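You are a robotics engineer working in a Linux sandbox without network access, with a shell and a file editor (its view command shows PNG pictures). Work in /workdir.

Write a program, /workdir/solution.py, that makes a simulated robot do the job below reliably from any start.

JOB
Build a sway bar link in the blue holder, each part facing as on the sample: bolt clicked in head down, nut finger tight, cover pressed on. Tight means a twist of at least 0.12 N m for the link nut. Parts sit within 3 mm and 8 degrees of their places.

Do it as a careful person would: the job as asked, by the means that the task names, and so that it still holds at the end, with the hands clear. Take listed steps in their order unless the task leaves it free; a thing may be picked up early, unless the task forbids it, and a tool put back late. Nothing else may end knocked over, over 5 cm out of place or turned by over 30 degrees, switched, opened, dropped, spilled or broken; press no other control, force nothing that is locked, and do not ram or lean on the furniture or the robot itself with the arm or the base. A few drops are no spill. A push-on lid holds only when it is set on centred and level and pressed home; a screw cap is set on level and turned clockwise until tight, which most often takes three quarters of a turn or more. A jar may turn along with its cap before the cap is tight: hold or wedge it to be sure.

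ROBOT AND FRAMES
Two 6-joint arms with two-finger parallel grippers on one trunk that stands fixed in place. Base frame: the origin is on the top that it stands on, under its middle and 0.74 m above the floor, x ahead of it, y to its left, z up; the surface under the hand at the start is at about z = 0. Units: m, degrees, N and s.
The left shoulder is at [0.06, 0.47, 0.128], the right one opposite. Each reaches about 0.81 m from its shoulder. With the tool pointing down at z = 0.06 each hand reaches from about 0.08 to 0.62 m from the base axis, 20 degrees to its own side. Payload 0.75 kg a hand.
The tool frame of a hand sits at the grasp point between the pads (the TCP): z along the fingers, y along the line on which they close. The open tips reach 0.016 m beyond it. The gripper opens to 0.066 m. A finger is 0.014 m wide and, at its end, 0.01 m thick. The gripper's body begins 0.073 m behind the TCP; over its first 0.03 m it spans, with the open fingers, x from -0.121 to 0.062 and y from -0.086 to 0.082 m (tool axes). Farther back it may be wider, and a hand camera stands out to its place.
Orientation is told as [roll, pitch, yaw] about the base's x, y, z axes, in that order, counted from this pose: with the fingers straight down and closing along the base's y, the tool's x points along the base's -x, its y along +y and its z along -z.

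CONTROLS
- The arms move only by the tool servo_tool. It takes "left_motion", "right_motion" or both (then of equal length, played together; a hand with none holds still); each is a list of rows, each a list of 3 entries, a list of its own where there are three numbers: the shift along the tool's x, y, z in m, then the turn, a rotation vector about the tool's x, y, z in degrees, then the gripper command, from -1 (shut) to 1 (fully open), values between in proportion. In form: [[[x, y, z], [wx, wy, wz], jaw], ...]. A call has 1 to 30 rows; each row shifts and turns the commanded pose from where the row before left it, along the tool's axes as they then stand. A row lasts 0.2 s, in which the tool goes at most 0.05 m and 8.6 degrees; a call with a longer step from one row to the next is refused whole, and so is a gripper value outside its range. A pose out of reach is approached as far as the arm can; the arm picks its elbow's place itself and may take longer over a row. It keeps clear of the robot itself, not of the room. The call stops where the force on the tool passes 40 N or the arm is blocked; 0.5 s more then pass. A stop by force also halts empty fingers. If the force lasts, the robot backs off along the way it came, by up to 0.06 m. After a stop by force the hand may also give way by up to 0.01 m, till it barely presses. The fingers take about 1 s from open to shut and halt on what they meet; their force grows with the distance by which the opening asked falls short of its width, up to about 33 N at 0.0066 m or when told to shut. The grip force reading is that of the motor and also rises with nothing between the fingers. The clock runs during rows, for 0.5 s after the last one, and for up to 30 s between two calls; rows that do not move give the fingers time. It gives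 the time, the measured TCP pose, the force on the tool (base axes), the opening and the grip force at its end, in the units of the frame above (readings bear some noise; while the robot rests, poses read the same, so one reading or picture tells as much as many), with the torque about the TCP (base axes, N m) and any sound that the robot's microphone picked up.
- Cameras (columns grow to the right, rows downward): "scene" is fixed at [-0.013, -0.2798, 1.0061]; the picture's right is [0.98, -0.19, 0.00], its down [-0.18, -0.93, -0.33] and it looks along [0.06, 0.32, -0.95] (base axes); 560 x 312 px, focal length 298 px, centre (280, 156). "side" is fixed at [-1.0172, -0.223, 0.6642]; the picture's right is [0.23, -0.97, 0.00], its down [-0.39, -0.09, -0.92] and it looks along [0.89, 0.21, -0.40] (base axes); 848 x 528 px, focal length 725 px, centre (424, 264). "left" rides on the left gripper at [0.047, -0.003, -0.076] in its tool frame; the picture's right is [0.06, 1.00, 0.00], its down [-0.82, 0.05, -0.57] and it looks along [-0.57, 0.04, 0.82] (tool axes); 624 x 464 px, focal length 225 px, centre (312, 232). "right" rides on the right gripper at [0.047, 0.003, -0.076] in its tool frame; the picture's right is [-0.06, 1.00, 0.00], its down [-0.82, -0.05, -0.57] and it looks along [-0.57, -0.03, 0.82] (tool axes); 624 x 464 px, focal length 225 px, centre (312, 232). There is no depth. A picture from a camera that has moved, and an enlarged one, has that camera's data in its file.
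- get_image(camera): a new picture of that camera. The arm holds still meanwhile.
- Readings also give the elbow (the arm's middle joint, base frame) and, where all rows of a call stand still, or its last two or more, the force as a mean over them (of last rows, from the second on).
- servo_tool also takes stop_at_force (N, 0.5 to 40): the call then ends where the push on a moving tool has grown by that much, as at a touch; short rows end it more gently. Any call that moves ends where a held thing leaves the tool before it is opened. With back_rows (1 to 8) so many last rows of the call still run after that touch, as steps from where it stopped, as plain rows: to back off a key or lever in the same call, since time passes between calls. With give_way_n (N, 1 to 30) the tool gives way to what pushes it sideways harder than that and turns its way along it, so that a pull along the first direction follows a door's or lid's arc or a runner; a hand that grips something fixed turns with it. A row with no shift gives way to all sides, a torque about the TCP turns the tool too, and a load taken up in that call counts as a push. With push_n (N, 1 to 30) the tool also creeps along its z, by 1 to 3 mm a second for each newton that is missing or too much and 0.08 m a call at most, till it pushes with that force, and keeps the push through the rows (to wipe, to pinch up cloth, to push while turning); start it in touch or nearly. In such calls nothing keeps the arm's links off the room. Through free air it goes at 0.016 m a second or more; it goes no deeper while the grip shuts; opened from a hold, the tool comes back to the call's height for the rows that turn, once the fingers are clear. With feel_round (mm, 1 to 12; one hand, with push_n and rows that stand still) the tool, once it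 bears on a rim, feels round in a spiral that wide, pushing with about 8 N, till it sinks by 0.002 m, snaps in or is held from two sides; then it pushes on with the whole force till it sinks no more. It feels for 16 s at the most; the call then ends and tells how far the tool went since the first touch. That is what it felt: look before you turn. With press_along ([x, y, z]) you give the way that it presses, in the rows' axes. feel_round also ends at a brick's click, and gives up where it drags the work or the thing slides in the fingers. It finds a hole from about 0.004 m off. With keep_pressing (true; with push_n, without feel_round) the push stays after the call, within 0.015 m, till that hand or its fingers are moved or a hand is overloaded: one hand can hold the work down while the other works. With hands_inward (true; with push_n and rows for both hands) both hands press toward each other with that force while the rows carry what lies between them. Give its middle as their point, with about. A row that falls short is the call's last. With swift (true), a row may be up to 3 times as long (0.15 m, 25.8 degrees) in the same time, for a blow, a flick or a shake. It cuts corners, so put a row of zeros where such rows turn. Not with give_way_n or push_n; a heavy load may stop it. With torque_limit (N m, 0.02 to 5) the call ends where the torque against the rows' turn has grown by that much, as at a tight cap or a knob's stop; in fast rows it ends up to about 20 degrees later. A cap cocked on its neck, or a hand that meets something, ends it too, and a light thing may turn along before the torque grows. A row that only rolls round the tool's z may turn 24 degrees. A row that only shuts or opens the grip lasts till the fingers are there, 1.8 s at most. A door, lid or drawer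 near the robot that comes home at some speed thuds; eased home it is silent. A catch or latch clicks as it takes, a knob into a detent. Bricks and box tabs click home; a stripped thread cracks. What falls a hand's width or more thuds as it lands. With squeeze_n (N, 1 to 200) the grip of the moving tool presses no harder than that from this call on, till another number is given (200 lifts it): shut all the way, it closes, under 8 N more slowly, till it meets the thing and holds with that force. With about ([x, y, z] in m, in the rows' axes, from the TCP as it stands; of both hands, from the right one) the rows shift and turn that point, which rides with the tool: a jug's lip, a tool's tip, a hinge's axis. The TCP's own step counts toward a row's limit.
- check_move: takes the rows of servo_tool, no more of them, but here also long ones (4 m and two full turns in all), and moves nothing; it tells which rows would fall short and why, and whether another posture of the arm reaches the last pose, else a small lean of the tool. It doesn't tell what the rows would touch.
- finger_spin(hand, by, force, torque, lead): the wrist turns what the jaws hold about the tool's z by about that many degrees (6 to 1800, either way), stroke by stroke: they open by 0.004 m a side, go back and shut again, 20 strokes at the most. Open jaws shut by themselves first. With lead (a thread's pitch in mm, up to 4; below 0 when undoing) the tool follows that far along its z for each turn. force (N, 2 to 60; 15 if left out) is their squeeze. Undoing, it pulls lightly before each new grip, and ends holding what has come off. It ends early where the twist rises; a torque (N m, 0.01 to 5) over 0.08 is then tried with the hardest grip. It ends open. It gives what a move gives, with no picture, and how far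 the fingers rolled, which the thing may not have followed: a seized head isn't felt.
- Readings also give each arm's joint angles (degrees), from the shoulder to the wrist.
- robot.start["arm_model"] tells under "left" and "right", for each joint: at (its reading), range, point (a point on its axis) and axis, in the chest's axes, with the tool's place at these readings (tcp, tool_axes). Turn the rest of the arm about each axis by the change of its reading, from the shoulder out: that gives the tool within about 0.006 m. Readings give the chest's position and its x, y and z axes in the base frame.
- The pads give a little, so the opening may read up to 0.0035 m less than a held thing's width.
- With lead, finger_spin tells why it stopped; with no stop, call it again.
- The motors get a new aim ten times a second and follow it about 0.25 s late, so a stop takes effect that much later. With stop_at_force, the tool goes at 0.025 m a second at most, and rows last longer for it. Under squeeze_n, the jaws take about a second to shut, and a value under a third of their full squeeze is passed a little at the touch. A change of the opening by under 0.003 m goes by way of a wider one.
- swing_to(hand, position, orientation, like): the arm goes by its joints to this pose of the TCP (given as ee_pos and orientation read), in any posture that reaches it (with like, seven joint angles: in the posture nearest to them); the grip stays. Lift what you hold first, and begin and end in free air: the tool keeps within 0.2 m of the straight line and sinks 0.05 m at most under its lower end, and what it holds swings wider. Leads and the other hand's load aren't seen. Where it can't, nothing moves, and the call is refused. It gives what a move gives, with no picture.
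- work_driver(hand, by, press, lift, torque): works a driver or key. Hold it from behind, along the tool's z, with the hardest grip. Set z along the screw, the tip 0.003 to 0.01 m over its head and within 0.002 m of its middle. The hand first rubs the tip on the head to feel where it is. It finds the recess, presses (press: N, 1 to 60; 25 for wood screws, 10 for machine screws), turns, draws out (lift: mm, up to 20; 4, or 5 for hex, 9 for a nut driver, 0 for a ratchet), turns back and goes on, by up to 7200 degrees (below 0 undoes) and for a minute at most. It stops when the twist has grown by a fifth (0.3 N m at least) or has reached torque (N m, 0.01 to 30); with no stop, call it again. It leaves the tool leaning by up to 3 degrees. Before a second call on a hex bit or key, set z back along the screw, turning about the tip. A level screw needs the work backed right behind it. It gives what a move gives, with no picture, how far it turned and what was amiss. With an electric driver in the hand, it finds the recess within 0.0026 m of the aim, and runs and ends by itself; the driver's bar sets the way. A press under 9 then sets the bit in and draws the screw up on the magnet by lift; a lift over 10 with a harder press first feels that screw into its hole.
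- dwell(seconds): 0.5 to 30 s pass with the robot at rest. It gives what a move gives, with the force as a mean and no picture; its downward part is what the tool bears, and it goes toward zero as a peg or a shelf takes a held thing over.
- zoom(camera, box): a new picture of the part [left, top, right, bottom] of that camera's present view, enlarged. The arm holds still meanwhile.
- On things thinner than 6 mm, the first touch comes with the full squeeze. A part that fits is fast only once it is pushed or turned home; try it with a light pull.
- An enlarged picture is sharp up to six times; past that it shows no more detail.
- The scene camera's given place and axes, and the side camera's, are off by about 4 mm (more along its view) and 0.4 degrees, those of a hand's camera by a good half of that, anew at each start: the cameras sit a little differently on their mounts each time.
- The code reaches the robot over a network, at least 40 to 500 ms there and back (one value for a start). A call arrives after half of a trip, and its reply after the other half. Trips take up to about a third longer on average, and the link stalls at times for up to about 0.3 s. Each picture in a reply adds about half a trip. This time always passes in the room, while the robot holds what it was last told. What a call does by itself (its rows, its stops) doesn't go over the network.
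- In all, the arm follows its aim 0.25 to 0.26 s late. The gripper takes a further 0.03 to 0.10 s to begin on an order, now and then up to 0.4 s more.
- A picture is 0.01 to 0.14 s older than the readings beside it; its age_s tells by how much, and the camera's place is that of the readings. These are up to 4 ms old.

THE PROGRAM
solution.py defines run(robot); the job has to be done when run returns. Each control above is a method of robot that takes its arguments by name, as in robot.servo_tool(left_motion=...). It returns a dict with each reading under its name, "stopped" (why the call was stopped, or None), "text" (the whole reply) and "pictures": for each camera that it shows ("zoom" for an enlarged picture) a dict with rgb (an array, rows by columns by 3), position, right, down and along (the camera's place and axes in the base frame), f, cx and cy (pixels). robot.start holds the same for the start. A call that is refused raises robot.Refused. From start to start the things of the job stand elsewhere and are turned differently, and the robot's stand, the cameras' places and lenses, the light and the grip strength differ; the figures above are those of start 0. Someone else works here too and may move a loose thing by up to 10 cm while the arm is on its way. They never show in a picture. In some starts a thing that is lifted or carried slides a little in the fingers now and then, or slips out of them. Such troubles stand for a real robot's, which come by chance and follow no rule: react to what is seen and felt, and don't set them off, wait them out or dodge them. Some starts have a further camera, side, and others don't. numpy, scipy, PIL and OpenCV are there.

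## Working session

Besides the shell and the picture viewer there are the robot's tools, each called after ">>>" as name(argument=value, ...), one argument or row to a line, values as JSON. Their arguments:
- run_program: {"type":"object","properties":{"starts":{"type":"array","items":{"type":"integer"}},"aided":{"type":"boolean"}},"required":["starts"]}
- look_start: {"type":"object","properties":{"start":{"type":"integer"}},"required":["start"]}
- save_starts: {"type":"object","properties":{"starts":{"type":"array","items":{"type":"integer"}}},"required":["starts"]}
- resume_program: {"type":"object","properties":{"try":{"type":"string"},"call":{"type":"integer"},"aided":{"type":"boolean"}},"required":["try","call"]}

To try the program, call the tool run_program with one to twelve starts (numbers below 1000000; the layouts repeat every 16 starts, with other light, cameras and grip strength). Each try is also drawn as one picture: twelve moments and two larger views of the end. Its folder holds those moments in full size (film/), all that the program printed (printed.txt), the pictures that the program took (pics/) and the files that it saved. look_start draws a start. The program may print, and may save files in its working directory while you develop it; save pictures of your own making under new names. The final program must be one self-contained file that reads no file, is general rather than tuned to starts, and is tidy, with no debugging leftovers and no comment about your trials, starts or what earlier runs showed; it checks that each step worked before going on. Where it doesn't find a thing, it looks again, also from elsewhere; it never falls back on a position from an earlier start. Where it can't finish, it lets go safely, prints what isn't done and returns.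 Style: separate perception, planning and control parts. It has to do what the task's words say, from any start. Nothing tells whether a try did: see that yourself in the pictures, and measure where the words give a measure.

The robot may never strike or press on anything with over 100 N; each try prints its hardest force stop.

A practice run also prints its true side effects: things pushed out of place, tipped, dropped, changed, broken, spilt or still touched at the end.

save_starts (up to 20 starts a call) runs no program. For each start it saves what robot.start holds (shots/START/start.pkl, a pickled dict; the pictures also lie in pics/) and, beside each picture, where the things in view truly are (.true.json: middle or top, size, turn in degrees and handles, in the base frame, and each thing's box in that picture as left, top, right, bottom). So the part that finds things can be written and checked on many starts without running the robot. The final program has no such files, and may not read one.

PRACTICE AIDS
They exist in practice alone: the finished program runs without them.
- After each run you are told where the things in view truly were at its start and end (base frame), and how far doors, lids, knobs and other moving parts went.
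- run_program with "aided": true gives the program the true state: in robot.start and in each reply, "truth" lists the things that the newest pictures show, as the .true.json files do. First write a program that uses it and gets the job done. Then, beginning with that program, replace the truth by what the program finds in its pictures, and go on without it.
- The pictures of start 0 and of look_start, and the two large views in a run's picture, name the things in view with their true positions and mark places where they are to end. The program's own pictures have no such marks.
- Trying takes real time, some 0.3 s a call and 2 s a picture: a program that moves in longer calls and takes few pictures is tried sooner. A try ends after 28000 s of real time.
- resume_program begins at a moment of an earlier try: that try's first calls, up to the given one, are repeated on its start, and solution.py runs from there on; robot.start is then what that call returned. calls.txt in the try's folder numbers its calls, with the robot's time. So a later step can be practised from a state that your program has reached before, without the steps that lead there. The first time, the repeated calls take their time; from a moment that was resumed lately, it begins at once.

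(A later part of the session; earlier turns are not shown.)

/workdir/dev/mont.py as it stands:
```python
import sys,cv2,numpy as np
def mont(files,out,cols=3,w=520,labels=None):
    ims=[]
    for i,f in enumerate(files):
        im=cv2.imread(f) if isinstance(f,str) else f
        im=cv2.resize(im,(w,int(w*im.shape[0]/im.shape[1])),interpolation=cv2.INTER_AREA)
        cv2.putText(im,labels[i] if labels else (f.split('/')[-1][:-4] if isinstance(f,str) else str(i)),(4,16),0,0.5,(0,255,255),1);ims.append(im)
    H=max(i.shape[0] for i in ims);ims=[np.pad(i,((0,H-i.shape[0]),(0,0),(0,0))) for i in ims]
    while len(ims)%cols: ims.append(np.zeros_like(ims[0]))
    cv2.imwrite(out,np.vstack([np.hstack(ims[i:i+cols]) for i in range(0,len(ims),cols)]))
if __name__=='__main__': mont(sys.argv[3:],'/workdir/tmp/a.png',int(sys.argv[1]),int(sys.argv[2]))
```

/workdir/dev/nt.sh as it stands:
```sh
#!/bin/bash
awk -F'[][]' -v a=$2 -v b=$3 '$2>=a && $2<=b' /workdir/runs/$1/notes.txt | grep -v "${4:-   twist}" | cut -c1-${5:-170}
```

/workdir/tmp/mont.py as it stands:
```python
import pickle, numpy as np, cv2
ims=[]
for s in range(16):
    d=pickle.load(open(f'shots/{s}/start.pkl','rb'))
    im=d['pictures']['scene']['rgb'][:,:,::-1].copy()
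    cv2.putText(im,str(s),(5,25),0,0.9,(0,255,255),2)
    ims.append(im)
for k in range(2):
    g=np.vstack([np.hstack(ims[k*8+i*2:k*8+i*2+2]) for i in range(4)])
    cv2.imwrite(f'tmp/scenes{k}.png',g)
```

```bash
cd /workdir; cat src/j_plan.py
```

```text
# ======================================================================
# Planning: the steps of the job
# ======================================================================

BOLT_TOP, NUT_HEIGHT, THREAD_PITCH = 0.186, 0.1773, 1.5 * MM


def bolt_end(point):
    return Pose(None, flat(point) + (BOLT_TOP - BOLT_END.high[2]) * UP)


class Step:
    """A part's place on the link: the way that its axis faces and the height (mm) of its middle. Its mouth, so far
    up from its middle, meets what it goes into or onto at the height of the entry."""

    def __init__(self, kind, facing, height, entry=BOLT_TOP / MM, mouth=None):
        self.kind, self.facing, self.height, self.entry = kind, facing, height * MM, entry * MM
        self.mouth = -kind.half if mouth is None else mouth * MM

    def target(self, point):
        """The shape at the top of the link that the part is aimed at, and its pose over a point."""
        return (NUT.shape, Pose(None, flat(point) + NUT_HEIGHT * UP)) if self.kind is COVER else (BOLT_END, bolt_end(point))

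    @property
    def headroom(self):
        """How far the mouth has to be over the entry for the whole part to be higher than the bolt's tip."""
        return 0.0 if self.kind is BOLT else BOLT_TOP - self.entry + self.mouth + self.kind.half

    def ups(self, pose):
        """The ends of a part at a pose that may point up on the link."""
        return [pose.axis, -pose.axis] if self.kind.two_ended else [self.facing * pose.axis]

    def up_in_hand(self, pose):
        return min(self.ups(pose), key=lambda up: up[2])

    def tilt(self, pose):
        return min(angle_between(up, UP) for up in self.ups(pose))

    def seat(self, holder):
        return Pose(holder.R @ (FLIPPED if self.facing < 0 else rot_z(30 * DEG)), holder.p + self.height * UP)


STEPS = [Step(BOLT, 1, 104, entry=29),
         Step(WASHER, 1, 32.6), Step(BUSHING, 1, 41.2), Step(BUSHING, -1, 61.4), Step(WASHER, -1, 70, mouth=1.5),
         Step(SPACER, 1, 101),
         Step(WASHER, 1, 132), Step(BUSHING, 1, 140.7), Step(BUSHING, -1, 161), Step(WASHER, -1, 169.7, mouth=1.5),
         Step(NUT, 1, NUT_HEIGHT / MM), Step(COVER, 1, 181.7, entry=181.3)]


def first_step(kind):
    return next(step for step in STEPS if step.kind is kind)


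# ======================================================================
# Planning: where the hands go
# ======================================================================

PARKED = {side: Pose(grip_axes(0), (0.27, SHOULDER[side][1], 0.28)) for side in SIDES}
YAWS = np.arange(-180, 180, 10) * DEG
PAD_X = 2 * MM
HOLDS = {WASHER: (0, 6), BUSHING: (0, 7), SPACER: (-8, 8), BOLT: (40, 8), NUT: (0, 2.5), COVER: (0, 4)}
LEANS = [np.array(group) * DEG for group in ((10,), (0, 20, -15, 30, -30), (40, -40, 50, -50, 60, -60))]
LOOKOUT_STANDS = [(0.03, 0), (0, 0), (0.06, 0), (0.03, 0.04), (0.03, -0.03), (0.1, 0), (0, 0.08), (0, 0.03, 25), (0, 0.03, 40)]
TABLE_PITCHES = np.array([-35, 55]) * DEG


class Stuck(Exception):
    """A step of the job cannot be done as things stand."""


class Halted(Stuck):
    """A move was cut short."""


def other_side(side):
    return SIDES[side == "left"]


def waist_toward(side, point):
    way = point - SHOULDER[side]
    return float(np.arctan2(way[1], way[0]))


def strain(q):
    """How awkward a posture is: with the wrist wound up or straight, or the arm stretched."""
    return (q[5] / 2.2) ** 2 + q[3] ** 2 + 0.3 / q[4] + 0.5 / (q[2] - 21 * DEG) - 0.3


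def nut_grasp(nut, yaw):
    """The pose, turned by about yaw, that has the fingers on two flats of the nut on the bolt."""
    return Pose(grip_axes(yaw + wrap(nut.yaw + 30 * DEG - yaw, 60 * DEG)), nut.p + (TIP_Z - 2 * MM) * UP)


def is_mountable(load):
    """Whether a load is held across its axis and, if it is the nut, on two flats and square to the wrist's axis."""
    if load.kind is NUT:
        return abs(load.pose.axis[2]) > np.cos(8 * DEG) and abs(wrap(load.pose.yaw - 30 * DEG, 60 * DEG)) < 15 * DEG
    return abs(load.pose.axis[1]) < 0.7


def search_spiral(sight_line):
    """Shifts at which to try for a hole; they reach farther along a level line of sight, as a camera judges depth poorly."""
    along = unit(flat(sight_line))
    axes = np.column_stack([-along * (1 + 2.5 * (along @ unit(sight_line)) ** 4), np.cross(UP, along), UP])
    return [axes @ (0.32 * MM * np.sqrt(k) * heading(2.4 * (k - 1))) for k in range(12)]


def lowest(balls):
    return float((balls[:, 2] - balls[:, 3]).min())


class Grasp:
    """How a hand takes a part: the fingertips reach by bite past a point that lies so far up the part's axis."""

    def __init__(self, side, part, up, R, clearance):
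        self.side, self.part, self.up, self.R, self.clearance = side, part, up, R, clearance
        self.along, self.bite = (x * MM for x in HOLDS[part.kind])
        self.by_ends, self.cost = abs(up @ R[:, 1]) > 0.9, np.inf
        self.width = 2 * part.kind.half if self.by_ends else part.kind.width
        self.hold = (self.bite + 2.5 * MM) * UP if self.by_ends else self.along * up

    @property
    def pinch(self):
        return np.array([0 if self.part.kind is NUT else PAD_X, 0, TIP_Z - self.bite])

    @property
    def tool(self):
        return Pose(self.R, self.part.pose.p + self.hold - self.R @ self.pinch)

    @property
    def load(self):
        return Part(self.part.kind, self.tool.inv * self.part.pose, 0.0)

    @property
    def opening(self):
        return self.width + 2 * self.clearance

    @property
    def hover(self):
        """How far back the hand waits, with its fingertips short of the part, before it closes in."""
        behind = self.bite + (self.part.kind.half - self.along) * abs(self.up @ self.R[:, 2])
        return max(45 * MM, behind + 15 * MM)

    def backed(self, distance):
        return self.tool.moved(-distance * self.R[:, 2])

    def clear_floor(self, floor):
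        tips = self.tool([(x, y * self.opening / 2, TIP_Z) for x in (-3.5 * MM, 8 * MM) for y in (-1, 1)])
        self.bite -= max(0.0, floor + 1.8 * MM - tips[:, 2].min()) / max(-self.R[2, 2], 0.3)

    def rate(self, space):
        """Whether the way in is free; if so, set a cost that grows as room gets scarce and the posture awkward."""
        way = [self.backed(d) for d in (0, 8 * MM, 20 * MM, self.hover)]
        if self.bite > 1.4 * MM and space.gap(way) > 0:
            room = min(space.without_floors().gap(way[::2]), 14 * MM) + 0.8 * self.clearance
            self.cost = (20 * MM - room) / (5 * MM) + strain(space.reach(self.tool)) + 6 * abs(self.R[2, 1])
            self.cost += max(0.0, 20 * MM - space.leeways(way).min()) / (6 * MM)
            self.cost += max(0.0, 3 * MM - self.bite) / MM
            if self.part.kind is SPACER:
                sight_line = self.tool(HAND_CAMERA[self.side]) - self.part.pose.p
                self.cost += 3 * max(0.0, 1 - angle_between(sight_line, self.up) / (16 * DEG))
        return self.cost < np.inf


class Offer:
    """How a hand presents its load for a step: upright, with the tool turned by about yaw and the mouth at a place."""

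    def __init__(self, load, step, holder, yaw):
        self.load, self.step, self.seat, self.yaw = load, step, step.seat(holder), yaw
        self.place, self.cost = holder.p + step.entry * UP, np.inf

    @property
    def mouth(self):
        return self.load.pose.p + self.step.mouth * self.step.up_in_hand(self.load.pose)

    def tool(self, height=0.0):
        R = grip_axes(self.yaw)
        R = turn_onto(R @ self.step.up_in_hand(self.load.pose), UP) @ R
        if self.step.kind is BOLT:
            R = rot_z(wrap(self.seat.yaw - Pose(R @ self.load.pose.R).yaw, 60 * DEG)) @ R
        return Pose(R, self.place + height * UP - R @ self.mouth)


class Planner:
    def __init__(self, scene, hands):
        self.scene, self.hands, self.failed_grasps = scene, hands, []

    def balls(self, width, load=None):
        return np.vstack([gripper_balls(width)] + ([load.balls] if load else []))

    def space(self, side, width=None, load=None, but=(), alone=True):
        """The room of an arm whose fingers are so far apart and hold the load; alone, as if the other were parked."""
        far = self.hands[other_side(side)]
        q = joints_for(far.side, PARKED[far.side]) if alone else far.true_joints
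        arm = [Cloud(placed(self.balls(far.width, far.load), tool_at(far.side, q)), 5 * MM, "other hand"),
               Cloud(arm_balls(far.side, q), 10 * MM, "other arm")]
        width = self.hands[side].width if width is None else width
        return Space(side, self.scene.blocks(but) + arm, self.balls(width, load))

    def route(self, hand, goal, berth=20 * MM, but=()):
        space = self.space(hand.side, max(hand.width, hand.opening), hand.load, but, alone=False)
        target = space.reach(goal)
        path = None if target is None else space.route(hand.true_joints, target, berth)
        if path is None:
            raise Stuck(f"the {hand.side} arm finds no free way")
        return path

    def blindness(self, side, tool, part):
        """How poorly a hand's camera would see a part: the share that is hidden, and more where looks have failed."""
        eye, points = tool(HAND_CAMERA[side]), part.balls[:, :3]
        rays = points[:, None] + np.linspace(0, 1, 40)[:, None] * (eye - points)[:, None]
        hidden = np.zeros(len(points), bool)
        for block in self.scene.screens(part):
            hidden |= (block.distance(rays) < -block.berth).any(1)
        failed = sum(angle_between(flat(way), flat(eye - part.pose.p)) < 35 * DEG for way in self.scene.failed_looks(part))
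        return hidden.mean() + 0.5 * failed

    def lookouts(self, side, point, turn, pitch, distance, berth):
        """Poses from which the hand's camera looks at a point, turned about so far from the arm's own way."""
        space, waist = self.space(side, FULL_WIDTH), waist_toward(side, point)

        def lookout(yaw, back, more, lean=0):
            R = rot_z(waist) @ rot_y(lean * DEG) @ grip_axes(yaw, pitch)
            return Pose(R, point - back * heading(waist) - R[:, 2] * (distance + more))

        for change in np.array([0, 15, -15, 30, -30, 50, -50, 70, -70, 100, -100]) * DEG:
            poses = (lookout(turn + change, *stand) for stand in LOOKOUT_STANDS)
            yield from islice((pose for pose in poses if space.gap([pose]) > berth and space.leeways([pose]) > 15 * MM), 1)

    def choose(self, step):
        """The waiting part that is best turned for a step."""
        def cost(part):
            tilt = step.tilt(part.pose)
            return tilt + 0.4 * len(self.scene.failed_looks(part)) + (0.3 * np.sign(tilt - 1) if part.peg else 0)
        return min(self.scene.waiting(step.kind), key=cost, default=None)

    def free_grasps(self, side, part, up, orientations, clearances):
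        """The grasps of a part, with the tool in any of some orientations, that have a free way in; the best first."""
        floor, found = self.scene.floor(part.pose.p), []
        floor += np.clip(lowest(part.balls) - floor, -1 * MM, 2 * MM)
        for clearance in clearances:
            grasps = [Grasp(side, part, up, R, clearance) for R in orientations if R[2, 2] < -0.45 and abs(R[2, 1]) < 0.45]
            space = self.space(side, grasps[0].opening if grasps else 0, but=[part])
            space.blocks = [b for b in space.blocks if norm(b.pose.p - part.pose.p) < b.reach + 0.5]
            for grasp in grasps:
                grasp.clear_floor(floor)
                if grasp.rate(space):
                    grasp.cost += 3 * self.blindness(side, grasp.backed(grasp.hover), part)
                    found.append(grasp)
        return sorted(found, key=lambda grasp: grasp.cost)

    def grasps(self, side, part, up, leans, nut_turn=60):
        """The free ways to grasp a part across; up is the end of its axis that the tool comes from, but for the lean."""
        level, turns = rot_z(np.arctan2(up[1], up[0])) @ rot_y(angle_between(up, UP)), YAWS
        if part.kind is NUT:
            level, turns = turn_onto(part.pose.axis, up) @ part.pose.R, np.arange(-150, 181, nut_turn) * DEG
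        orientations = [level @ grip_axes(turn, lean) for lean in leans for turn in turns]
        return self.free_grasps(side, part, up, orientations, (7 * MM, 4 * MM))

    def end_grasps(self, side, part, up):
        """The free ways to grasp the lying spacer by its two ends, which serve only to move it."""
        if part.kind is not SPACER or abs(up[2]) > 0.3:
            return []
        orientations = [grip_axes(np.arctan2(up[1], up[0]) + 90 * DEG, lean) for lean in np.arange(-50, 51, 10) * DEG]
        return self.free_grasps(side, part, up, orientations, (5 * MM, 3 * MM, 2 * MM))

    def is_allowed(self, grasp):
        """Whether a grasp has not failed before and, with some room to spare, keeps clear of the arm's own foot."""
        tool, inward = grasp.tool, flat(SHOULDER[grasp.side] - grasp.tool.p)
        if any(norm(tool.p - bad.p) < 10 * MM and norm(tool.minus(bad)[3:]) < 15 * DEG for bad in self.failed_grasps):
            return False
        return norm(inward) > 0.27 or self.hands[grasp.side].may_reach(
            [grasp.backed(distance).moved(5 * MM * unit(inward)) for distance in (grasp.hover, grasp.hover / 2, -2 * MM)])

    def offer(self, side, load, step):
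        """The easiest way for an arm to present a load, if there is one."""
        if not is_mountable(load):
            return None
        space = self.space(side, load.kind.width + 10 * MM)
        offers = [Offer(load, step, self.scene.fixture("holder"), yaw) for yaw in YAWS]
        for offer in offers:
            gap = space.gap([offer.tool(height) for height in (-8 * MM, 0, 10 * MM)])
            if gap > 0:
                offer.cost = strain(space.reach(offer.tool(5 * MM))) + max(0.0, 1 - gap / 0.02)
        best = min(offers, key=lambda offer: offer.cost)
        return best if best.cost < np.inf else None

    def direct_grasp(self, part, step):
        """The best grasp with which a part can be mounted without being set down again."""
        rated = []
        for leans in [(0,)] if part.kind is NUT else LEANS:
            for side, up, lean in product(SIDES, step.ups(part.pose), leans):
                for grasp in islice(filter(self.is_allowed, self.grasps(side, part, up, [lean])), 1):
                    offer = self.offer(side, grasp.load, step)
                    if offer:
                        rated.append((grasp.cost + offer.cost + abs(lean - 10 * DEG) + self.idle(side), grasp))
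            if rated and min(cost for cost, _ in rated) < 4:
                break
        return min(rated, key=lambda pair: pair[0])[1] if rated else None

    def idle(self, side):
        return 0.3 * self.hands[side].parked

    def turning_grasp(self, part, step):
        """The best grasp for setting a part down again, turned as far as can be toward the step's facing."""
        def cost(grasp):
            up = step.up_in_hand(grasp.load.pose)
            left = min(angle_between(grip_axes(0, pitch) @ up, UP) for pitch in np.linspace(*TABLE_PITCHES, 19))
            return grasp.cost + (9 if grasp.by_ends else left / (4 * DEG))
        leans = np.array([0, 15, -15, 25, -25, 35, -35, 45, -45, 55, -55, 75, -75, 90, -90]) * DEG
        grasps = [grasp for side in SIDES for up in (part.pose.axis, -part.pose.axis) if up[2] > -0.5
                  for grasp in self.grasps(side, part, up, leans, nut_turn=30) + self.end_grasps(side, part, up)]
        return next(filter(self.is_allowed, sorted(grasps, key=cost)), None)

    def lift(self, hand, part):
        """Where a hand takes a part that it has just gripped: straight up, or also out from under the link's rings."""
        space, start = self.space(hand.side, load=hand.load, but=[part]).without_floors(), hand.pose
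        outward = unit(flat(part.pose.p - self.scene.fixture("holder").p)) * (part.peg is None)
        goals = [start.moved((35 * MM + part.kind.half / 4) * UP + out * MM * outward) for out in (0, 12, 25)]
        return max(goals, key=lambda goal: min(space.gap([start.toward(goal, share) for share in (0.25, 0.5, 1)]), 5 * MM))

    def in_the_way(self):
        """The loose parts that will be hard to get at once the link stands next to them."""
        return [part for part in self.scene.parts
                if part.peg is None and norm(flat(part.pose.p - self.scene.fixture("holder").p)) < 0.06]

    def free_spots(self):
        """Places on the table with much room around them, the roomiest first."""
        spots = np.array([(x, y, 0.02) for x in np.arange(-0.04, 0.33, 0.02) for y in np.arange(-0.34, 0.35, 0.02)])
        spots = spots[cdist(spots, list(SHOULDER.values())).min(1) > 0.27]
        room = np.min([block.distance(spots) for block in self.scene.blocks()[1:]], axis=0)
        chosen = []
        for k in np.argsort(-np.minimum(room, 0.09) + 0.03 * np.linalg.norm(spots - (0.18, 0, 0), axis=1)):
            if room[k] > 0.035 and self.scene.on_table(spots[k], 0.06) and all(norm(spots[k] - s) > 0.05 for s in chosen):
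                chosen.append(spots[k])
        return [flat(spot) for spot in chosen]

    def settings(self, hand, step):
        """Tool poses that set the load down on a free spot, those that leave it best turned for the step first."""
        load, space = hand.load, self.space(hand.side, min(hand.width + 12 * MM, FULL_WIDTH))
        up, spots = step.up_in_hand(load.pose), self.free_spots()
        for pitch in sorted(np.arange(-50, 81, 5) * DEG, key=lambda a: angle_between(grip_axes(0, a) @ up, UP) + abs(a) / 50):
            tilted = Pose(grip_axes(0, pitch))
            rest = 1 * MM - lowest(placed(load.balls, tilted))
            height = max(rest, 3 * MM - lowest(placed(space.balls, tilted)))
            for spot in spots if height - rest < (30 if load.kind is WASHER else 4) * MM else []:
                tools = [Pose(R, spot + height * UP - flat(R @ load.pose.p)) for R in (grip_axes(a, pitch) for a in YAWS[::2])]
                tools = [tool for tool in tools if space.gap([tool]) > 2 * MM
                         and space.without_floors().gap([tool.moved(rise * UP) for rise in (0, 0.02, 0.045)]) > 10 * MM]
                yield from sorted(tools, key=lambda tool: strain(space.reach(tool)))[:6:2]

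    def setting(self, hand, step):
        """A pose for setting the load down, if possible one from which it can be mounted with the next grasp."""
        tools = list(islice(self.settings(hand, step), 8))
        for tool in tools:
            if self.direct_grasp(Part(hand.load.kind, tool * hand.load.pose, 0.0), step):
                return tool
        if not tools:
            raise Stuck(f"there is no room to set the {hand.load.kind.name} down")
        return tools[0]

    def tip_lookout(self, hand, offer, lens):
        """A pose close to an offer's from which the camera sees the bolt's tip past the load."""
        space, wrist = self.space(hand.side, load=hand.load), Pose(None, (0, 0, -HAND_LENGTH))
        shape, end = offer.step.target(offer.place)
        hiders, rated = [hidden_by(hand.load.kind.shape, hand.pose * hand.load.pose)], []
        clear = offer.step.headroom
        for height, swing in product(np.array([7, 14, 24, 36]) * MM, np.array([0, 3, 5, 7, 9, 12, -5]) * DEG):
            tool = offer.tool(clear + height) * wrist * Pose(rot_y(-swing)) * wrist.inv
            if space.gap([tool.toward(offer.tool(clear + 7 * MM), share) for share in (0, 0.3, 0.6)]) > 4 * MM:
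                pose = hand.pose * tool.inv * end
                seen = len(visible_edges(lens, shape, pose, hiders)[0])
                whole = len(shape.edges(pose.inv(lens.pose.p), shape.size / 25)[0])
                rated.append((min(seen / whole, 0.95) - norm(tool.p - offer.tool().p) / 0.1, tool))
        if not rated:
            raise Stuck("the hand's camera cannot be brought to see the bolt's tip")
        return max(rated, key=lambda pair: pair[0])[1]

    def over_link(self, height):
        """The nearer arm, and its pose with the wrist not rolled and the fingertips on the link's axis at a height."""
        point = self.scene.fixture("holder").p + (height + TIP_Z) * UP
        side = min(SIDES, key=lambda side: norm(point - SHOULDER[side]))
        return side, Pose(grip_axes(waist_toward(side, point)), point)

    def way_out(self, hand):
        """How far a hand has to go straight up to be clear of everything."""
        space, heights = self.space(hand.side, load=hand.load), np.arange(0, 0.14, 0.005)
        gaps = [min(space.gap([hand.pose.moved(height * UP)]), 12 * MM) for height in heights]
        return heights[np.argmax(gaps)]

    def deepest(self, hand, offer):
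        """How far below the entry the hand can follow its load down the bolt."""
        space = self.space(hand.side, hand.width)
        wide = self.space(hand.side, hand.width + 12 * MM)
        full = offer.step.entry - offer.step.height - offer.step.mouth - 5 * MM
        depth = min(8 * MM, full)
        while depth < full and min(s.gap([offer.tool(-depth - 7 * MM)]) for s in (space, wide)) > 1 * MM:
            depth += 3 * MM
        return depth
```

```bash
cd /workdir; cat src/m_skills.py; cat src/n_build.py
```

```text
# ======================================================================
# Control: taking parts and setting them down
# ======================================================================

FOUND, SURE = 0.3, 0.45


class Handling:
    """Picks parts up, keeps track of them in the hand, and sets them down."""

    def __init__(self, rig):
        self.rig, self.scene, self.eyes, self.planner = rig, rig.scene, rig.eyes, rig.planner

    def missed(self, hand, part):
        """Note that a part is not there for a hand; one on a peg is given up only after some more looks."""
        self.scene.mirages.append((part.kind, part.pose.p, hand.pose(HAND_CAMERA[hand.side])))
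        if part.peg is None or len(self.scene.failed_looks(part)) > 1:
            self.scene.forget(part)
        return Stuck(f"a {part.kind.name} is not where it was seen")

    def examine(self, part):
        """Tell from close by how a loose part lies."""
        hand = self.rig.look_at(part.pose.p, 10 * DEG, 0.04 + part.kind.half, part=part)
        view = self.eyes.at(hand.side, corners(part.kind.shape, part.pose), 15 * MM)
        fit = self.scene.study(view, part)
        note('examined', part.kind.name, part.pose.p * 1000, part.pose.axis, '->', fit.pose.p * 1000, fit.pose.axis, [(round(f.score, 2), round(angle_between(f.pose.axis, UP) / DEG)) for f in best_fit.all])
        if fit.score < FOUND:
            raise self.missed(hand, part)
        part.pose, part.doubt, part.examined = fit.pose, 1.5 * MM, True

    def refit(self, hand, grasp, reach):
        """Fit the part of a grasp in an enlarged picture, near where it is believed to be."""
        part = grasp.part
        kind = part.kind
        shape, target = (BOLT_END, part.pose * BOLT_TIP) if kind is BOLT else (kind.shape, part.pose)
        view = self.eyes.at(hand.side, corners(shape, target), reach + 3 * MM)
        prior = spread((5 * MM, 5 * MM, 1.5 * MM), (1 if kind is BOLT else 4) * DEG, 20 * DEG, target.axis)
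        hiders = self.scene.hiders(target.p, [part])
        fit = best_of(locate(view, shape, start, prior, reach, hiders, keep=2) for start in spins(shape, target))
        fit = settled(view, kind, fit, hiders)
        pose = fit.pose * target.inv * part.pose
        note('refit', kind.name, round(fit.score, 2), pose.minus(part.pose) * np.repeat([1000, 1 / DEG], 3), pose.p * 1000)
        if fit.score < FOUND:
            raise self.missed(hand, part)
        if kind is NUT:
            grasp.R = rot_z(wrap(pose.minus(part.pose)[5], 60 * DEG)) @ grasp.R
        part.pose = pose

    def take(self, grasp):
        hand, part = self.rig.hands[grasp.side], grasp.part
        note('TAKE', part.kind.name, part.peg, grasp.side, 'cost %.1f clearance %.0f bite %.1f' % (grasp.cost, grasp.clearance / MM, grasp.bite / MM), 'axis', grasp.R[:, 2])
        hand.set_opening(grasp.opening)
        self.rig.travel(hand, grasp.backed(grasp.hover))
        self.refit(hand, grasp, 8 * MM)
        above = grasp.bite + 4 * MM + min(part.kind.half - grasp.along, 12 * MM)
        hand.slide(grasp.backed(above))
        self.refit(hand, grasp, 3 * MM)
        hand.settle(grasp.backed(above), grasp.pinch, 1.2 * MM)
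        if norm(hand.pose.p - grasp.backed(above).p) > 10 * MM:
            raise Stuck(f"something keeps the hand from a {part.kind.name}")
        hand.slide(grasp.tool)
        hand.settle(grasp.tool, grasp.pinch, 0.8 * MM, (3 if grasp.by_ends else 0.8) * MM)
        hand.open(0, rest=4)
        note('gripped', round(hand.width * 1000, 1), hand.pose.inv(grasp.tool.p) * 1000)
        if not -4 * MM < hand.width - grasp.width < 3.5 * MM:
            hand.open(grasp.opening)
            raise self.missed(hand, part)
        hand.load = Part(part.kind, hand.pose.inv * part.pose, 0.0)
        hand.load.pose.p[1] = 0
        try:
            hand.slide(self.planner.lift(hand, part))
        finally:
            if hand.holds:
                self.scene.forget(part)
        self.check_load(hand)

    def check_load(self, hand):
        """Find how the load lies in the fingers; returns by what angle it has turned there."""
        load, kind = hand.load, hand.load.kind
        if not hand.holds:
            raise Stuck(f"the {kind.name} has slipped out of the fingers")
        before = load.pose
        fit = self.sight_bolt(hand) if kind is BOLT else self.sight_load(hand)
        new = hand.pose.inv * fit.pose
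        note('load', round(fit.score, 2), new.minus(before) * np.repeat([1000, 1 / DEG], 3), new.p * 1000, new.axis / DEG)
        if fit.score < FOUND:
            raise Stuck(f"the {kind.name} is not seen in the fingers")
        load.pose = new
        return min(angle_between(new.axis, axis) for axis in (before.axis, -before.axis)[:1 + kind.two_ended])

    def sight_load(self, hand):
        """Fit the load where it was; only if it is not clearly there, also as if it had swivelled in the fingers."""
        load, kind = hand.load, hand.load.kind
        hiders = [hidden_by(BOLT.shape, part.pose) for part in self.scene.stack[:1]]
        pose = hand.pose * load.pose
        view = self.eyes.at(hand.side, corners(kind.shape, pose), 6 * MM)
        fit = fit_held(view, kind.shape, pose, hiders)
        unmoved = norm(fit.pose.p - pose.p) < 1.2 * MM and angle_between(fit.pose.axis, pose.axis) < 2.5 * DEG
        if fit.score < (FOUND if unmoved else SURE):
            pivot = hand.pose * Pose(None, (PAD_X, 0, min(load.pose.p[2], TIP_Z - 4 * MM)))
            swivelled = fit_swivelled(view, kind, pose, pivot, hiders)
            centred = abs(hand.pose.inv(swivelled.pose.p)[1]) < 2 * MM
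            note('   unsure', round(fit.score, 2), fit.count, round(swivelled.score, 2), swivelled.count, centred)
            if centred and swivelled.score > fit.score + 0.08 and swivelled.worth() > 1.1 * fit.worth():
                return swivelled
        return fit

    def sight_bolt(self, hand):
        """Fit the held bolt's upper end, which may have slid along its length, and then its head."""
        load = hand.load
        end = hand.pose * load.pose * BOLT_TIP
        view = self.eyes.at(hand.side, corners(BOLT_END, end), 6 * MM)
        fit = fit_held(view, BOLT_END, end)
        if fit.score < SURE:
            slid = [end.moved(-slide * MM * end.axis) for slide in range(-12, 40, 5)]
            view = self.eyes.at(hand.side, np.vstack([corners(BOLT_END, pose) for pose in slid]), 6 * MM)
            fit = best_of(fit_held(view, BOLT_END, pose) for pose in slid)
        if fit.score > FOUND:
            note('   end', round(fit.score, 2), hand.pose.inv(fit.pose.p) * 1000)
            held = Pose(load.pose.R, hand.pose.inv(fit.pose.p)) * BOLT_TIP.inv
            for reach in (8 * MM, 30 * MM):
                view = self.eyes.at(hand.side, (hand.pose * held)([(0, 0, -0.079)]), 12 * MM + reach)
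                fit = fit_head(view, hand.pose * held, reach)
                if fit.score > FOUND:
                    break
        return fit

    def let_go(self, hand):
        if hand.opening == 0:
            hand.open(hand.width + 12 * MM)
        hand.load = None

    def set_down(self, hand, step):
        tool, load = self.planner.setting(hand, step), hand.load
        note('SET DOWN', tool.p * 1000, 'axis', tool.axis, 'tilt', step.tilt(tool * load.pose) / DEG)
        self.rig.travel(hand, tool.moved(0.035 * UP), 12 * MM)
        hand.slide(tool.moved(4 * MM * UP))
        hand.sink(hand.pose(load.pose.p)[2] - tool(load.pose.p)[2] + 3 * MM, load.pose.p)
        hand.relax()
        note('set', (hand.pose(load.pose.p) - tool(load.pose.p)) * 1000, hand.force)
        self.scene.parts.append(Part(load.kind, hand.pose * load.pose, 5 * MM))
        self.let_go(hand)
        hand.slide(hand.pose.moved(0.04 * UP))
        hand.rise(self.planner.way_out(hand))

    def pick_up(self, part, step, direct=True):
        """Take a part so that it can be mounted or else turned toward that; one that is new is only examined."""
        if not part.examined:
            return self.examine(part)
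        grasp = direct and self.planner.direct_grasp(part, step) or self.planner.turning_grasp(part, step)
        if grasp is None:
            part.examined, self.planner.failed_grasps = False, []
            raise Stuck(f"neither hand can get at a {part.kind.name}")
        try:
            self.take(grasp)
        except Stuck:
            self.planner.failed_grasps.append(grasp.tool)
            part.examined = part.peg is not None
            raise

    def make_room(self):
        """Move the loose parts that lie right beside the link's place to free spots."""
        for _ in range(12):
            hand, parts = self.rig.loaded_hand(), self.planner.in_the_way()
            if hand:
                self.set_down(hand, first_step(hand.load.kind))
            elif parts:
                self.pick_up(parts[0], first_step(parts[0].kind), direct=False)

    def fetch(self, step):
        """Take a part for a step, turning it over first if need be; returns the hand's offer of it."""
        for _ in range(16):
            hand, part = self.rig.loaded_hand(), self.planner.choose(step)
            if hand:
                offer = self.planner.offer(hand.side, hand.load, step)
                if offer:
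                    return hand, offer
                self.set_down(hand, step)
            elif part:
                self.pick_up(part, step)
            else:
                raise Stuck(f"no {step.kind.name} is found")
        raise Stuck(f"the {step.kind.name} could not be turned the right way up")


# ======================================================================
# Control: building the link
# ======================================================================

STROKE, TWIST_STEP, MOST_TORQUE = 300 * DEG, 17 * DEG, 0.3


class Builder:
    """Puts the parts on the link."""

    def __init__(self, rig):
        self.rig, self.scene, self.eyes, self.planner = rig, rig.scene, rig.eyes, rig.planner
        self.handling, self.tight = Handling(rig), False

    def sight(self, hand, shape, pose, reach):
        """Fit a piece of the link in a picture from a hand's camera."""
        view = self.eyes.at(hand.side, corners(shape, pose), reach + 2 * MM)
        own = [part for part in self.scene.stack if part.kind.shape is (BOLT.shape if shape is BOLT_END else shape)][-1:]
        hiders = self.rig.hiders(hand, pose.p, own)
        prior = spread((3 * MM, 3 * MM, 1.5 * MM), 1.5 * DEG, 20 * DEG)
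        fit = best_of(locate(view, shape, start, prior, reach, hiders) for start in spins(shape, pose))
        note('sight', round(fit.score, 2), fit.count, fit.pose.minus(pose) * np.repeat([1000, 1 / DEG], 3), fit.pose.p * 1000)
        return fit

    def sight_top(self, hand, shape, pose, reach=7 * MM):
        fit = self.sight(hand, shape, pose, reach)
        if fit.score < FOUND or abs(fit.pose.p[2] - pose.p[2]) > 6 * MM:
            raise Stuck("the top of the link is not seen")
        return Pose(rot_z(fit.pose.yaw), fit.pose.p)

    def sight_tip(self, hand, offer):
        """Aim an offer at the top of the link as the hand's own camera sees it."""
        self.rig.come_down(hand, self.planner.tip_lookout(hand, offer, self.eyes.lens(hand.side)))
        self.keep_hold(hand)
        shape, pose = offer.step.target(offer.place)
        offer.place = self.sight_top(hand, shape, pose)((offer.step.entry - pose.p[2]) * UP)

    def sight_pocket(self, hand, offer):
        """Aim an offer at the holder's pocket as the hand's own camera sees it."""
        self.rig.come_down(hand, offer.tool(24 * MM))
        self.rig.sight_fixture(hand, "holder")
        self.keep_hold(hand)
        holder = self.scene.fixture("holder")
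        offer.seat, offer.place = offer.step.seat(holder), holder.p + offer.step.entry * UP

    def depth(self, hand, offer):
        return offer.place[2] - hand.pose(offer.mouth)[2]

    def hover(self, hand, offer, shift=0.0):
        """Hold the load just over its entry, where the shoulder alone will lower it in."""
        for looks in range(4):
            goal = hand.raised(offer.tool().moved(shift), 4 * MM, offer.mouth)
            if norm(goal(offer.mouth) - hand.pose(offer.mouth)) > 6 * MM:
                hand.slide(hand.raised(goal, offer.step.headroom + 3 * MM, offer.mouth))
            if not hand.settle(goal, offer.mouth, (0.65 if looks else 0.4) * MM, (2 if looks else 1.5) * MM) and looks:
                return
            self.keep_hold(hand)

    def keep_hold(self, hand):
        if self.handling.check_load(hand) > 8 * DEG:
            raise Stuck(f"the {hand.load.kind.name} has turned in the fingers")

    def enter(self, hand, offer, is_in, presses):
        """Lower the load until it has gone in; where it bears on the rim, lift it and try again."""
        for shift in search_spiral(offer.place - offer.tool()(HAND_CAMERA[hand.side])):
            self.hover(hand, offer, shift)
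            hand.sink(6 * MM - self.depth(hand, offer), offer.mouth)
            note('sunk', (hand.pose(offer.mouth) - offer.place) * 1000)
            for press in presses:
                if self.depth(hand, offer) > 2 * MM and not is_in():
                    hand.sink(press * MM, offer.mouth)
                    note('pressed', press, (hand.pose(offer.mouth) - offer.place) * 1000, hand.force)
            if is_in():
                return
            hand.sink(-4 * MM - self.depth(hand, offer), offer.mouth)
            self.keep_hold(hand)
        raise Stuck(f"the {offer.step.kind.name} does not go in")

    def hand_over(self, hand, step):
        """From here on the load belongs to the link."""
        pose = hand.pose * hand.load.pose if step.kind is NUT else step.seat(self.scene.fixture("holder"))
        self.scene.stack.append(Part(step.kind, pose, 0.0))
        hand.load = None

    def release(self, hand, offer, height):
        self.hand_over(hand, offer.step)
        hand.relax()
        self.handling.let_go(hand)
        hand.slide(offer.tool(height))

    def click_in(self, hand, offer, presses):
        heard = len(self.rig.link.sounds)
        self.enter(hand, offer, lambda: self.rig.link.latched(heard), presses)

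    def seat_bolt(self, hand, offer):
        self.sight_pocket(hand, offer)
        self.click_in(hand, offer, (7, 10, 13))
        self.release(hand, offer, 55 * MM)

    def thread_on(self, hand, offer):
        self.sight_tip(hand, offer)
        deepest = self.planner.deepest(hand, offer)
        self.enter(hand, offer, lambda: self.depth(hand, offer) > 7 * MM, (6, 7))
        self.keep_hold(hand)
        while deepest - self.depth(hand, offer) > 4 * MM:
            depth = self.depth(hand, offer)
            hand.slide(offer.tool(-min(deepest, depth + 25 * MM)), free=False)
            note('down', (hand.pose(offer.mouth) - offer.place) * 1000)
            if self.depth(hand, offer) < depth + 2 * MM:
                break
        self.release(hand, offer, 8 * MM)

    def start_nut(self, hand, offer):
        self.sight_tip(hand, offer)
        self.enter(hand, offer, lambda: self.depth(hand, offer) > 1.6 * MM, ())
        self.hand_over(hand, offer.step)
        self.stroke(hand, self.scene.stack[-1])
        hand.rise(self.planner.way_out(hand))
        self.run_down()

    def stroke(self, hand, nut):
        """Turn the gripped nut for as far as the wrist goes, and let go; returns whether it resisted before that.

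        A tight nut stops the wrist by its torque or, if the grip is too weak for that, forces the pads apart."""
        held, narrowest, resists = hand.pose.inv * nut.pose, hand.width, False
        hand.sink(THREAD_PITCH + 1.3 * MM, held.p)
        while hand.aim[5] < STROKE / 2 and not resists:
            resists = hand.twist(TWIST_STEP, MOST_TORQUE) or hand.width > narrowest + 1 * MM
            narrowest = min(narrowest, hand.width)
            note('   twist %.0f %.2f %.1f %.1f' % (hand.q[5] / DEG, hand.torque[2], hand.width * 1000, hand.pose.p[2] * 1000))
        note('stroke', resists, hand.q[5] / DEG, ((hand.pose * held).p - nut.pose.p) * 1000, (hand.pose * held).p * 1000, hand.torque, hand.width)
        nut.pose = hand.pose * held
        hand.relax()
        hand.open(NUT.width + 11 * MM)
        return resists

    def reach_over(self, shape, pose):
        """Bring an empty hand over a piece at the top of the link; returns it, and where its camera sees the piece."""
        side, tool = self.planner.over_link(BOLT_TOP + 16 * MM)
        hand = self.rig.hands[side]
        hand.set_opening(NUT.width + 11 * MM)
        self.rig.come_down(hand, tool)
        pose = self.sight_top(hand, shape, pose)
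        hand.settle(tool.moved(flat(pose.p - tool.p)), TIP_Z * UP)
        return hand, pose

    def grip_nut(self, hand, nut):
        """With the open fingers around the nut, wind the wrist back and shut them on two of its flats."""
        grasp = nut_grasp(nut.pose, waist_toward(hand.side, nut.pose.p) + STROKE / 2 - 20 * DEG)
        hand.roll(hand.read_joints(grasp)[5])
        nut.pose = self.sight_top(hand, NUT.shape, Pose(rot_z(nut.pose.yaw), nut.pose.p), 3 * MM)
        hand.settle(nut_grasp(nut.pose, Pose(grasp.R @ DOWN).yaw), TIP_Z * UP, 0.5 * MM, 0.8 * MM)
        hand.open(0, rest=3)
        note('gripped', round(hand.width * 1000, 1), hand.q[5] / DEG)
        if abs(hand.width - NUT.width) > 2.5 * MM:
            raise Stuck("the fingers do not get hold of the nut")

    def run_down(self):
        """With the nearer arm, turn the started nut stroke by stroke until it is tight on its seat."""
        nut = self.scene.stack[-1]
        hand, nut.pose = self.reach_over(NUT.shape, Pose(None, nut.pose.p))
        hand.slide(nut_grasp(nut.pose, Pose(hand.pose.R @ DOWN).yaw))
        for _ in range(14):
            self.grip_nut(hand, nut)
            self.tight = self.stroke(hand, nut) and nut.pose.p[2] < NUT_HEIGHT + 4 * MM
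            if self.tight:
                return hand.rise(self.planner.way_out(hand))
        raise Stuck("the nut does not get tight")

    def press_cover(self, hand, offer):
        self.sight_tip(hand, offer)
        self.click_in(hand, offer, (6, 9, 13, 18))
        hand.sink(6 * MM, offer.mouth)
        self.release(hand, offer, 14 * MM)

    def push_home(self, step):
        """Press on a mounted part with the fingertips; on a ring, they straddle the bolt."""
        seat = step.seat(self.scene.fixture("holder"))
        hand, _ = self.reach_over(*((COVER.shape, seat) if step.kind is COVER else (BOLT_END, bolt_end(seat.p))))
        hand.open({BOLT: 0, COVER: 10 * MM}.get(step.kind, 14 * MM))
        start = hand.pose
        room = start(TIP_Z * UP)[2] - max(step.height + step.kind.half, BOLT_TOP - 0.05)
        for depth in np.arange(room, 0, -10 * MM)[::-1]:
            hand.slide(start.moved(-depth * UP), free=False)
            if hand.pose.p[2] > start.p[2] - depth + 5 * MM:
                break
        hand.sink(10 * MM, TIP_Z * UP)
        hand.slide(start, free=False)

    def back_off(self, hand, step):
        """Free a hand from where a step broke off; a ring that is on the bolt, or a part lost over it, stays there."""
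        if hand.load and hand.load.kind is step.kind:
            place = hand.pose(hand.load.pose.p) - self.scene.fixture("holder").p
            threaded = step.kind not in (BOLT, NUT, COVER) and place[2] + step.mouth < BOLT_TOP - 7 * MM
            if norm(flat(place)) < 20 * MM and (threaded or not hand.holds):
                self.hand_over(hand, step)
        if not hand.holds:
            self.handling.let_go(hand)
        hand.rise(self.planner.way_out(hand))

    def mount(self, step):
        hand, offer = self.handling.fetch(step)
        note('OFFER', hand.side, 'cost %.1f' % offer.cost, joints_for(hand.side, offer.tool()) / DEG)
        checkpoint(self.rig, 'held ' + step.kind.name)  #D
        {BOLT: self.seat_bolt, NUT: self.start_nut, COVER: self.press_cover}.get(step.kind, self.thread_on)(hand, offer)
```

```bash
cd /workdir/dev; cat y7.py; cat t9.py; cat vl.py | head -70; ./nt.sh 057_start1015 955 985
```

```text
quiet()
_check=Handling.check_load;_take=Handling.take;_work=Job.work
START=int(os.getcwd().split('start')[-1]);ARMED=[];RNG=None;DROPS={0} if START>=2000 else {5,8,9,10,11} if START>=1000 else set()
def take(self,grasp):
    self.fresh=True;_take(self,grasp)
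def check_load(self,hand):
    if getattr(self,'fresh',False) and ARMED and hand.load.kind is ARMED[0] and hand.holds:
        ARMED.pop(0);d=RNG.uniform(2,25)*MM*heading(RNG.uniform(0,7))+RNG.uniform(0,30)*MM*UP
        try:
            if RNG.uniform()<0.5: hand.slide(hand.pose.moved(d))
            else:
                far=RNG.uniform(0.2,0.6)*flat(self.scene.fixture('holder').p-hand.pose.p)+RNG.uniform(0.02,0.08)*UP
                self.rig.travel(hand,hand.pose.moved(far))
        except Stuck: pass
        note('DROPPING',hand.load.kind.name,hand.pose.p*1000);hand.open(hand.width+8*MM);hand.open(0)
    self.fresh=False
    return _check(self,hand)
def work(self,failures):
    global RNG
    if RNG is None: RNG=np.random.default_rng(int(self.rig.link.start['pictures']['scene']['f']*1e3))
    if self.done in DROPS and not failures: ARMED[:]=[self.step.kind]
    return _work(self,failures)
Handling.take=take;Handling.check_load=check_load;Job.work=work
from vl import *
for run,side,ns in (('051_start147','left',(389,391,404,406,408,410)),('051_start150','right',(539,541,543,544,545,546))):
    rig=ck(run,'step 8');L=log(run);S=rig.scene;H=S.fixture('holder').p;h=rig.hands[side];print(run,H*1000,S.sample.p*1000,len(S.stack))
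    for n in ns:
        if L[n]['fn']!='servo_tool': continue
        h.q=rig.calibration.joints(L[n]['r'],side);h.width=L[n]['r'][side+'_width'];t=h.pose
        sp=rig.planner.space(side);B=np.vstack([placed(sp.balls,t),arm_balls(side,h.true_joints)])
        near=sorted((round(float((b.distance(B[:,:3])+b.berth-B[:,3]).min()*1000)),b.name) for b in sp.blocks)[:3]
        print(n,'tip',(t.inv(H+0.186*UP)*1000).round(),'z140',(t.inv(H+0.14*UP)*1000).round(),'z100',(t.inv(H+0.1*UP)*1000).round(),'q',(h.q/DEG).round(),near,L[n]['r'][side+'_force'])
import pickle,glob,sys,json,time
import os
for _f in sorted(os.listdir('/workdir/src')):
    if _f.endswith('.py'): exec(compile(open('/workdir/src/'+_f).read(),_f,'exec'))
from mont import mont
np.set_printoptions(precision=2,suppress=True,linewidth=200)
_L={}
def log(run):
    if run not in _L: _L[run]={e['n']:e for e in pickle.load(open(f'/workdir/runs/{run}/log.pkl','rb'))}
    return _L[run]
def view(run,n):
    c=dict(list(log(run)[n]['r']['cams'].values())[0]);c['rgb']=cv2.imread(f'/workdir/runs/{run}/im_{n:04d}.png')[:,:,::-1]
    return View(c,log(run)[n]['args']['camera'])
def draw(v,items,k=2,crop=True,hiders=()):
    im=cv2.resize(v.rgb[:,:,::-1],None,fx=k,fy=k,interpolation=cv2.INTER_CUBIC);U=[]
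    for sh,po in items:
        P,uv,n=visible_edges(v,sh,po,hiders);U.append(uv)
        for u in uv: cv2.circle(im,tuple(int(round((x*k-0.5)*16)) for x in u),14,(0,255,0),-1,cv2.LINE_AA,4)
    if crop and len(np.vstack(U)):
        U=np.vstack(U)*k;c=(U.min(0)+U.max(0))/2;r=max((U.max(0)-U.min(0)).max()*0.58,30)
        im=cv2.getRectSubPix(im,(int(2*r),int(2*r)),tuple(map(float,c)))
    return im
def shapefit(make,x0,obs,free,prior=None,sc=(5,3,2,1.5,1.2,1.2)):
    """obs: list of [view,pose]; make(dict)->Shape"""
    x=dict(x0)
    for s in sc:
        sh=make(x);Js=[];n=len(free);rows=[]
        for i,o in enumerate(obs):
            v,po=o[:2];P,uv,nr=visible_edges(v,sh,po,spacing=3);f,w=find_edges(v,uv,nr,s)
            J=np.zeros((len(P),n+6*len(obs)));J[:,n+6*i:n+6*i+6]=edge_jacobian(v,P,nr,po.p)
            for j,k in enumerate(free):
                y=dict(x);y[k]+=0.02;P2,uv2,n2=visible_edges(v,make(y),po,spacing=3)
                from scipy.spatial import cKDTree
                d,ix=cKDTree(np.c_[P2,n2*0.002]).query(np.c_[P,nr*0.002])
                dd=((uv2[ix]-uv)*(nr+n2[ix])/2).sum(1)/0.02;dd[d>0.0006]=0;dd[np.abs(dd)>2*v.f/v.pose.inv(po.p)[2]*MM]=0;J[:,j]=dd
            rows.append((J,f,w))
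        J,f,w=(np.concatenate(z) for z in zip(*rows));st=np.zeros(J.shape[1])
        pr=np.diag(np.r_[np.ones(n)*3,np.tile([1e3,1e3,1e3,100,100,100],len(obs))])
        for _ in range(8):
            W=w/(1+((f-J@st)/(0.6*s))**2)**2;H=J.T@(J*W[:,None])+pr;st=np.linalg.solve(H,J.T@(W*f))
        for j,k in enumerate(free): x[k]+=st[j]
        for i,o in enumerate(obs): o[1]=o[1].nudged(st[n+6*i:n+6*i+6])
    sd=np.sqrt(np.diag(np.linalg.inv(H)))[:n]
    print({k:(round(float(x[k]),2),round(float(s),2)) for k,s in zip(free,sd)},'score',np.mean(w*np.exp(-0.5*(f-J@st)**2)))
    return x
def heat(v,po,rmax,z0,z1,st=0.1,rmin=3):
    a=np.linspace(0,2*np.pi,90,endpoint=False);rs=np.arange(rmin,rmax,st);zs=np.arange(z0,z1,st)
    b=cv2.GaussianBlur(v.tone,(0,0),0.8);gx,gy=(cv2.Sobel(b,cv2.CV_32F,*d)/8 for d in ((1,0),(0,1)));g=np.sqrt((gx**2+gy**2).sum(2));g=(g/(g+0.3)).astype(np.float32)
    H=[]
    for z in zs:
        P=np.stack([rs[:,None]*np.cos(a),rs[:,None]*np.sin(a),np.full((len(rs),len(a)),z)],-1)*MM
        uv=(v.pixels(po(P))-0.5).astype(np.float32);H.append(cv2.remap(g,uv[...,0],uv[...,1],cv2.INTER_LINEAR).mean(1))
    H=np.array(H);pk=np.argwhere(H==cv2.dilate(H,np.ones((9,7))));pk=pk[np.argsort(-H[pk[:,0],pk[:,1]])][:10]
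    return H,[(round(float(rs[j]),2),round(float(zs[i]),2),round(float(H[i,j]),2)) for i,j in pk]
def pv(run,n):
    c=json.load(open(f'/workdir/runs/{run}/pics/{n}.json'));c['rgb']=cv2.imread(f'/workdir/runs/{run}/pics/{n}.png')[:,:,::-1];return View(c)
def truth(s):
    T={}
    for f in glob.glob(f'/workdir/shots/{s%16}/pics/*.true.json'):
        for t in json.load(open(f))['things']: T[(t['name'],tuple(t['centre']))]=t
    return list(T.values())

def start(s): return pickle.load(open(f'/workdir/shots/{s}/start.pkl','rb'))
def tboards(s):
    o={}
    for t in truth(s):
        if t['name']=='bolt board': o['bolt board']=Pose(rot_z(t['yaw']*DEG),t['centre'][:2]+[0])
        if t['name']=='link nut':
            R=rot_z((t['yaw']+180)*DEG);o['nut board']=Pose(R,flat(t['centre'])-R@np.array([-0.03,0.065,0]))
    return o
[958] sample 0.9997903 0.99999964 [ 0.3  -0.13] [ 0.3  -0.13  0.  ] 0.7654334140067882 0.5409545931476796
[958]    seen cover [ 207.87 -115.63    7.49] [0.01 0.03 1.  ] 0.57 0.9
[958]    seen spacer [ 165.19 -417.75   27.42] [0.08 0.1  0.99] 0.35 0.52
[958]    seen spacer [ 286.59 -244.12   27.51] [-0.06 -0.05  1.  ] 0.52 0.36
[958]    seen spacer [ 346.3  -149.89    7.66] [ 0.02 -1.   -0.06] 0.33 0.28
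[958]    seen spacer [ 95.92 -62.5   35.5 ] [ 0.12 -0.09  0.99] 0.29 0.47
[958]    seen spacer [ 38.17 -49.08  27.75] [ 0.16 -0.1   0.98] 0.36 0.6
[958]    seen spacer [54.06  9.56  7.59] [ 0.35 -0.92 -0.16] 0.32 0.45
[958]    seen spacer [233.78 207.88  36.56] [-0.07 -0.1   0.99] 0.4 0.39
[958]    seen spacer [  68.36 -237.92   36.46] [ 0.05 -0.02  1.  ] 0.35 0.76
[958]    seen spacer [ 107.88 -313.08   36.46] [ 0.01 -0.09  1.  ] 0.3 0.62
[958]    seen spacer [122.85 147.49  36.31] [-0.03  0.13  0.99] 0.3 0.62
[958]    seen spacer [ 130.18 -255.67   36.54] [-0.06 -0.03  1.  ] 0.29 0.69
[958]    seen spacer [146.71  93.95  36.47] [-0.1   0.01  0.99] 0.31 0.67
[958]    seen spacer [ 170.83 -333.74   36.41] [ 0.01 -0.01  1.  ] 0.28 0.62
[958]    seen spacer [200.96 117.61  36.46] [-0.12 -0.03  0.99] 0.38 0.66
[958]    seen spacer [264.12 133.8   36.42] [-0.13  0.14  0.98] 0.28 0.67
[960] examined cover [ 207.87 -115.63    7.49] [0.01 0.03 1.  ] -> [ 209.9  -112.94    7.75] [-0. -0.  1.] [(0.8, 0), (0.37, 7), (0.22, 77), (0.21, 174), (0.21, 101)]
[960] TAKE cover None right cost 0.7 clearance 7 bite 4.0 axis [ 0.13  0.12 -0.98]
[962] refit cover 0.73 [-0.22 -1.23 -0.19  0.07  0.08  0.  ] [ 209.68 -114.17    7.55]
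[964] refit cover 0.73 [ 0.32  0.06  0.51 -0.05 -0.03  0.  ] [ 210.01 -114.11    8.06]
[965] settled 1 [-0.18  0.68  0.51] 0.6 [0.48 0.08 0.16] drift [ 0.01 -0.01  0.    0.   -0.01  0.03] [ 0.05 -0.08 -0.05  0.01  0.03  0.19]
[966] settled 0 [-0.27 -0.26 -0.19] 0.33 [ 0.28 -0.03  0.35] drift [0. 0. 0. 0. 0. 0.] [ 0.03 -0.15  0.09  0.01 -0.17  0.07]
[967] gripped 25.8 [ 0.48  0.08 -1.45]
[969] HEARD heard: pop
[969] DROPPING cover [133.04 -73.6   83.77]
[971] TROUBLE the cover has slipped out of the fingers
[984] sample 0.9997903 0.99999964 [ 0.3  -0.13] [ 0.3  -0.13  0.  ] 0.8016492934207967 0.5309664912888895
[984]    seen cover [131.8  -61.05   8.12] [0.03 0.12 0.99] 0.5 0.84
[984]    seen spacer [ 166.22 -419.13   27.48] [0.05 0.13 0.99] 0.33 0.53
[984]    seen spacer [ 286.59 -244.11   27.56] [-0.06 -0.05  1.  ] 0.52 0.37
[984]    seen spacer [ 346.31 -150.05    7.6 ] [ 0.01 -1.   -0.03] 0.34 0.28
[984]    seen spacer [118.02 -44.85   7.42] [ 0.03 -0.99  0.14] 0.31 0.26
[984]    seen spacer [ 33.77 -46.68  27.73] [ 0.03 -0.03  1.  ] 0.48 0.66
[984]    seen spacer [52.1  14.83  7.77] [ 0.36 -0.93 -0.08] 0.26 0.49
[984]    seen spacer [234.13 207.95  36.55] [-0.08 -0.1   0.99] 0.4 0.4
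[984]    seen spacer [  68.43 -238.22   36.44] [ 0.04 -0.02  1.  ] 0.32 0.77
[984]    seen spacer [ 110.91 -314.51   36.46] [ 0.09 -0.11  0.99] 0.25 0.63
[984]    seen spacer [122.82 147.48  36.33] [-0.04  0.13  0.99] 0.3 0.63
[984]    seen spacer [ 133.21 -256.82   36.29] [-0.17  0.01  0.99] 0.3 0.69
[984]    seen spacer [146.08  88.99  36.36] [-0.05  0.16  0.99] 0.3 0.66
[984]    seen spacer [ 170.99 -331.83   36.47] [ 0.   -0.08  1.  ] 0.28 0.62
[984]    seen spacer [199.19 116.66  36.5 ] [-0.06  0.01  1.  ] 0.35 0.65
[984]    seen spacer [261.48 132.44  36.27] [-0.02  0.19  0.98] 0.27 0.67
```

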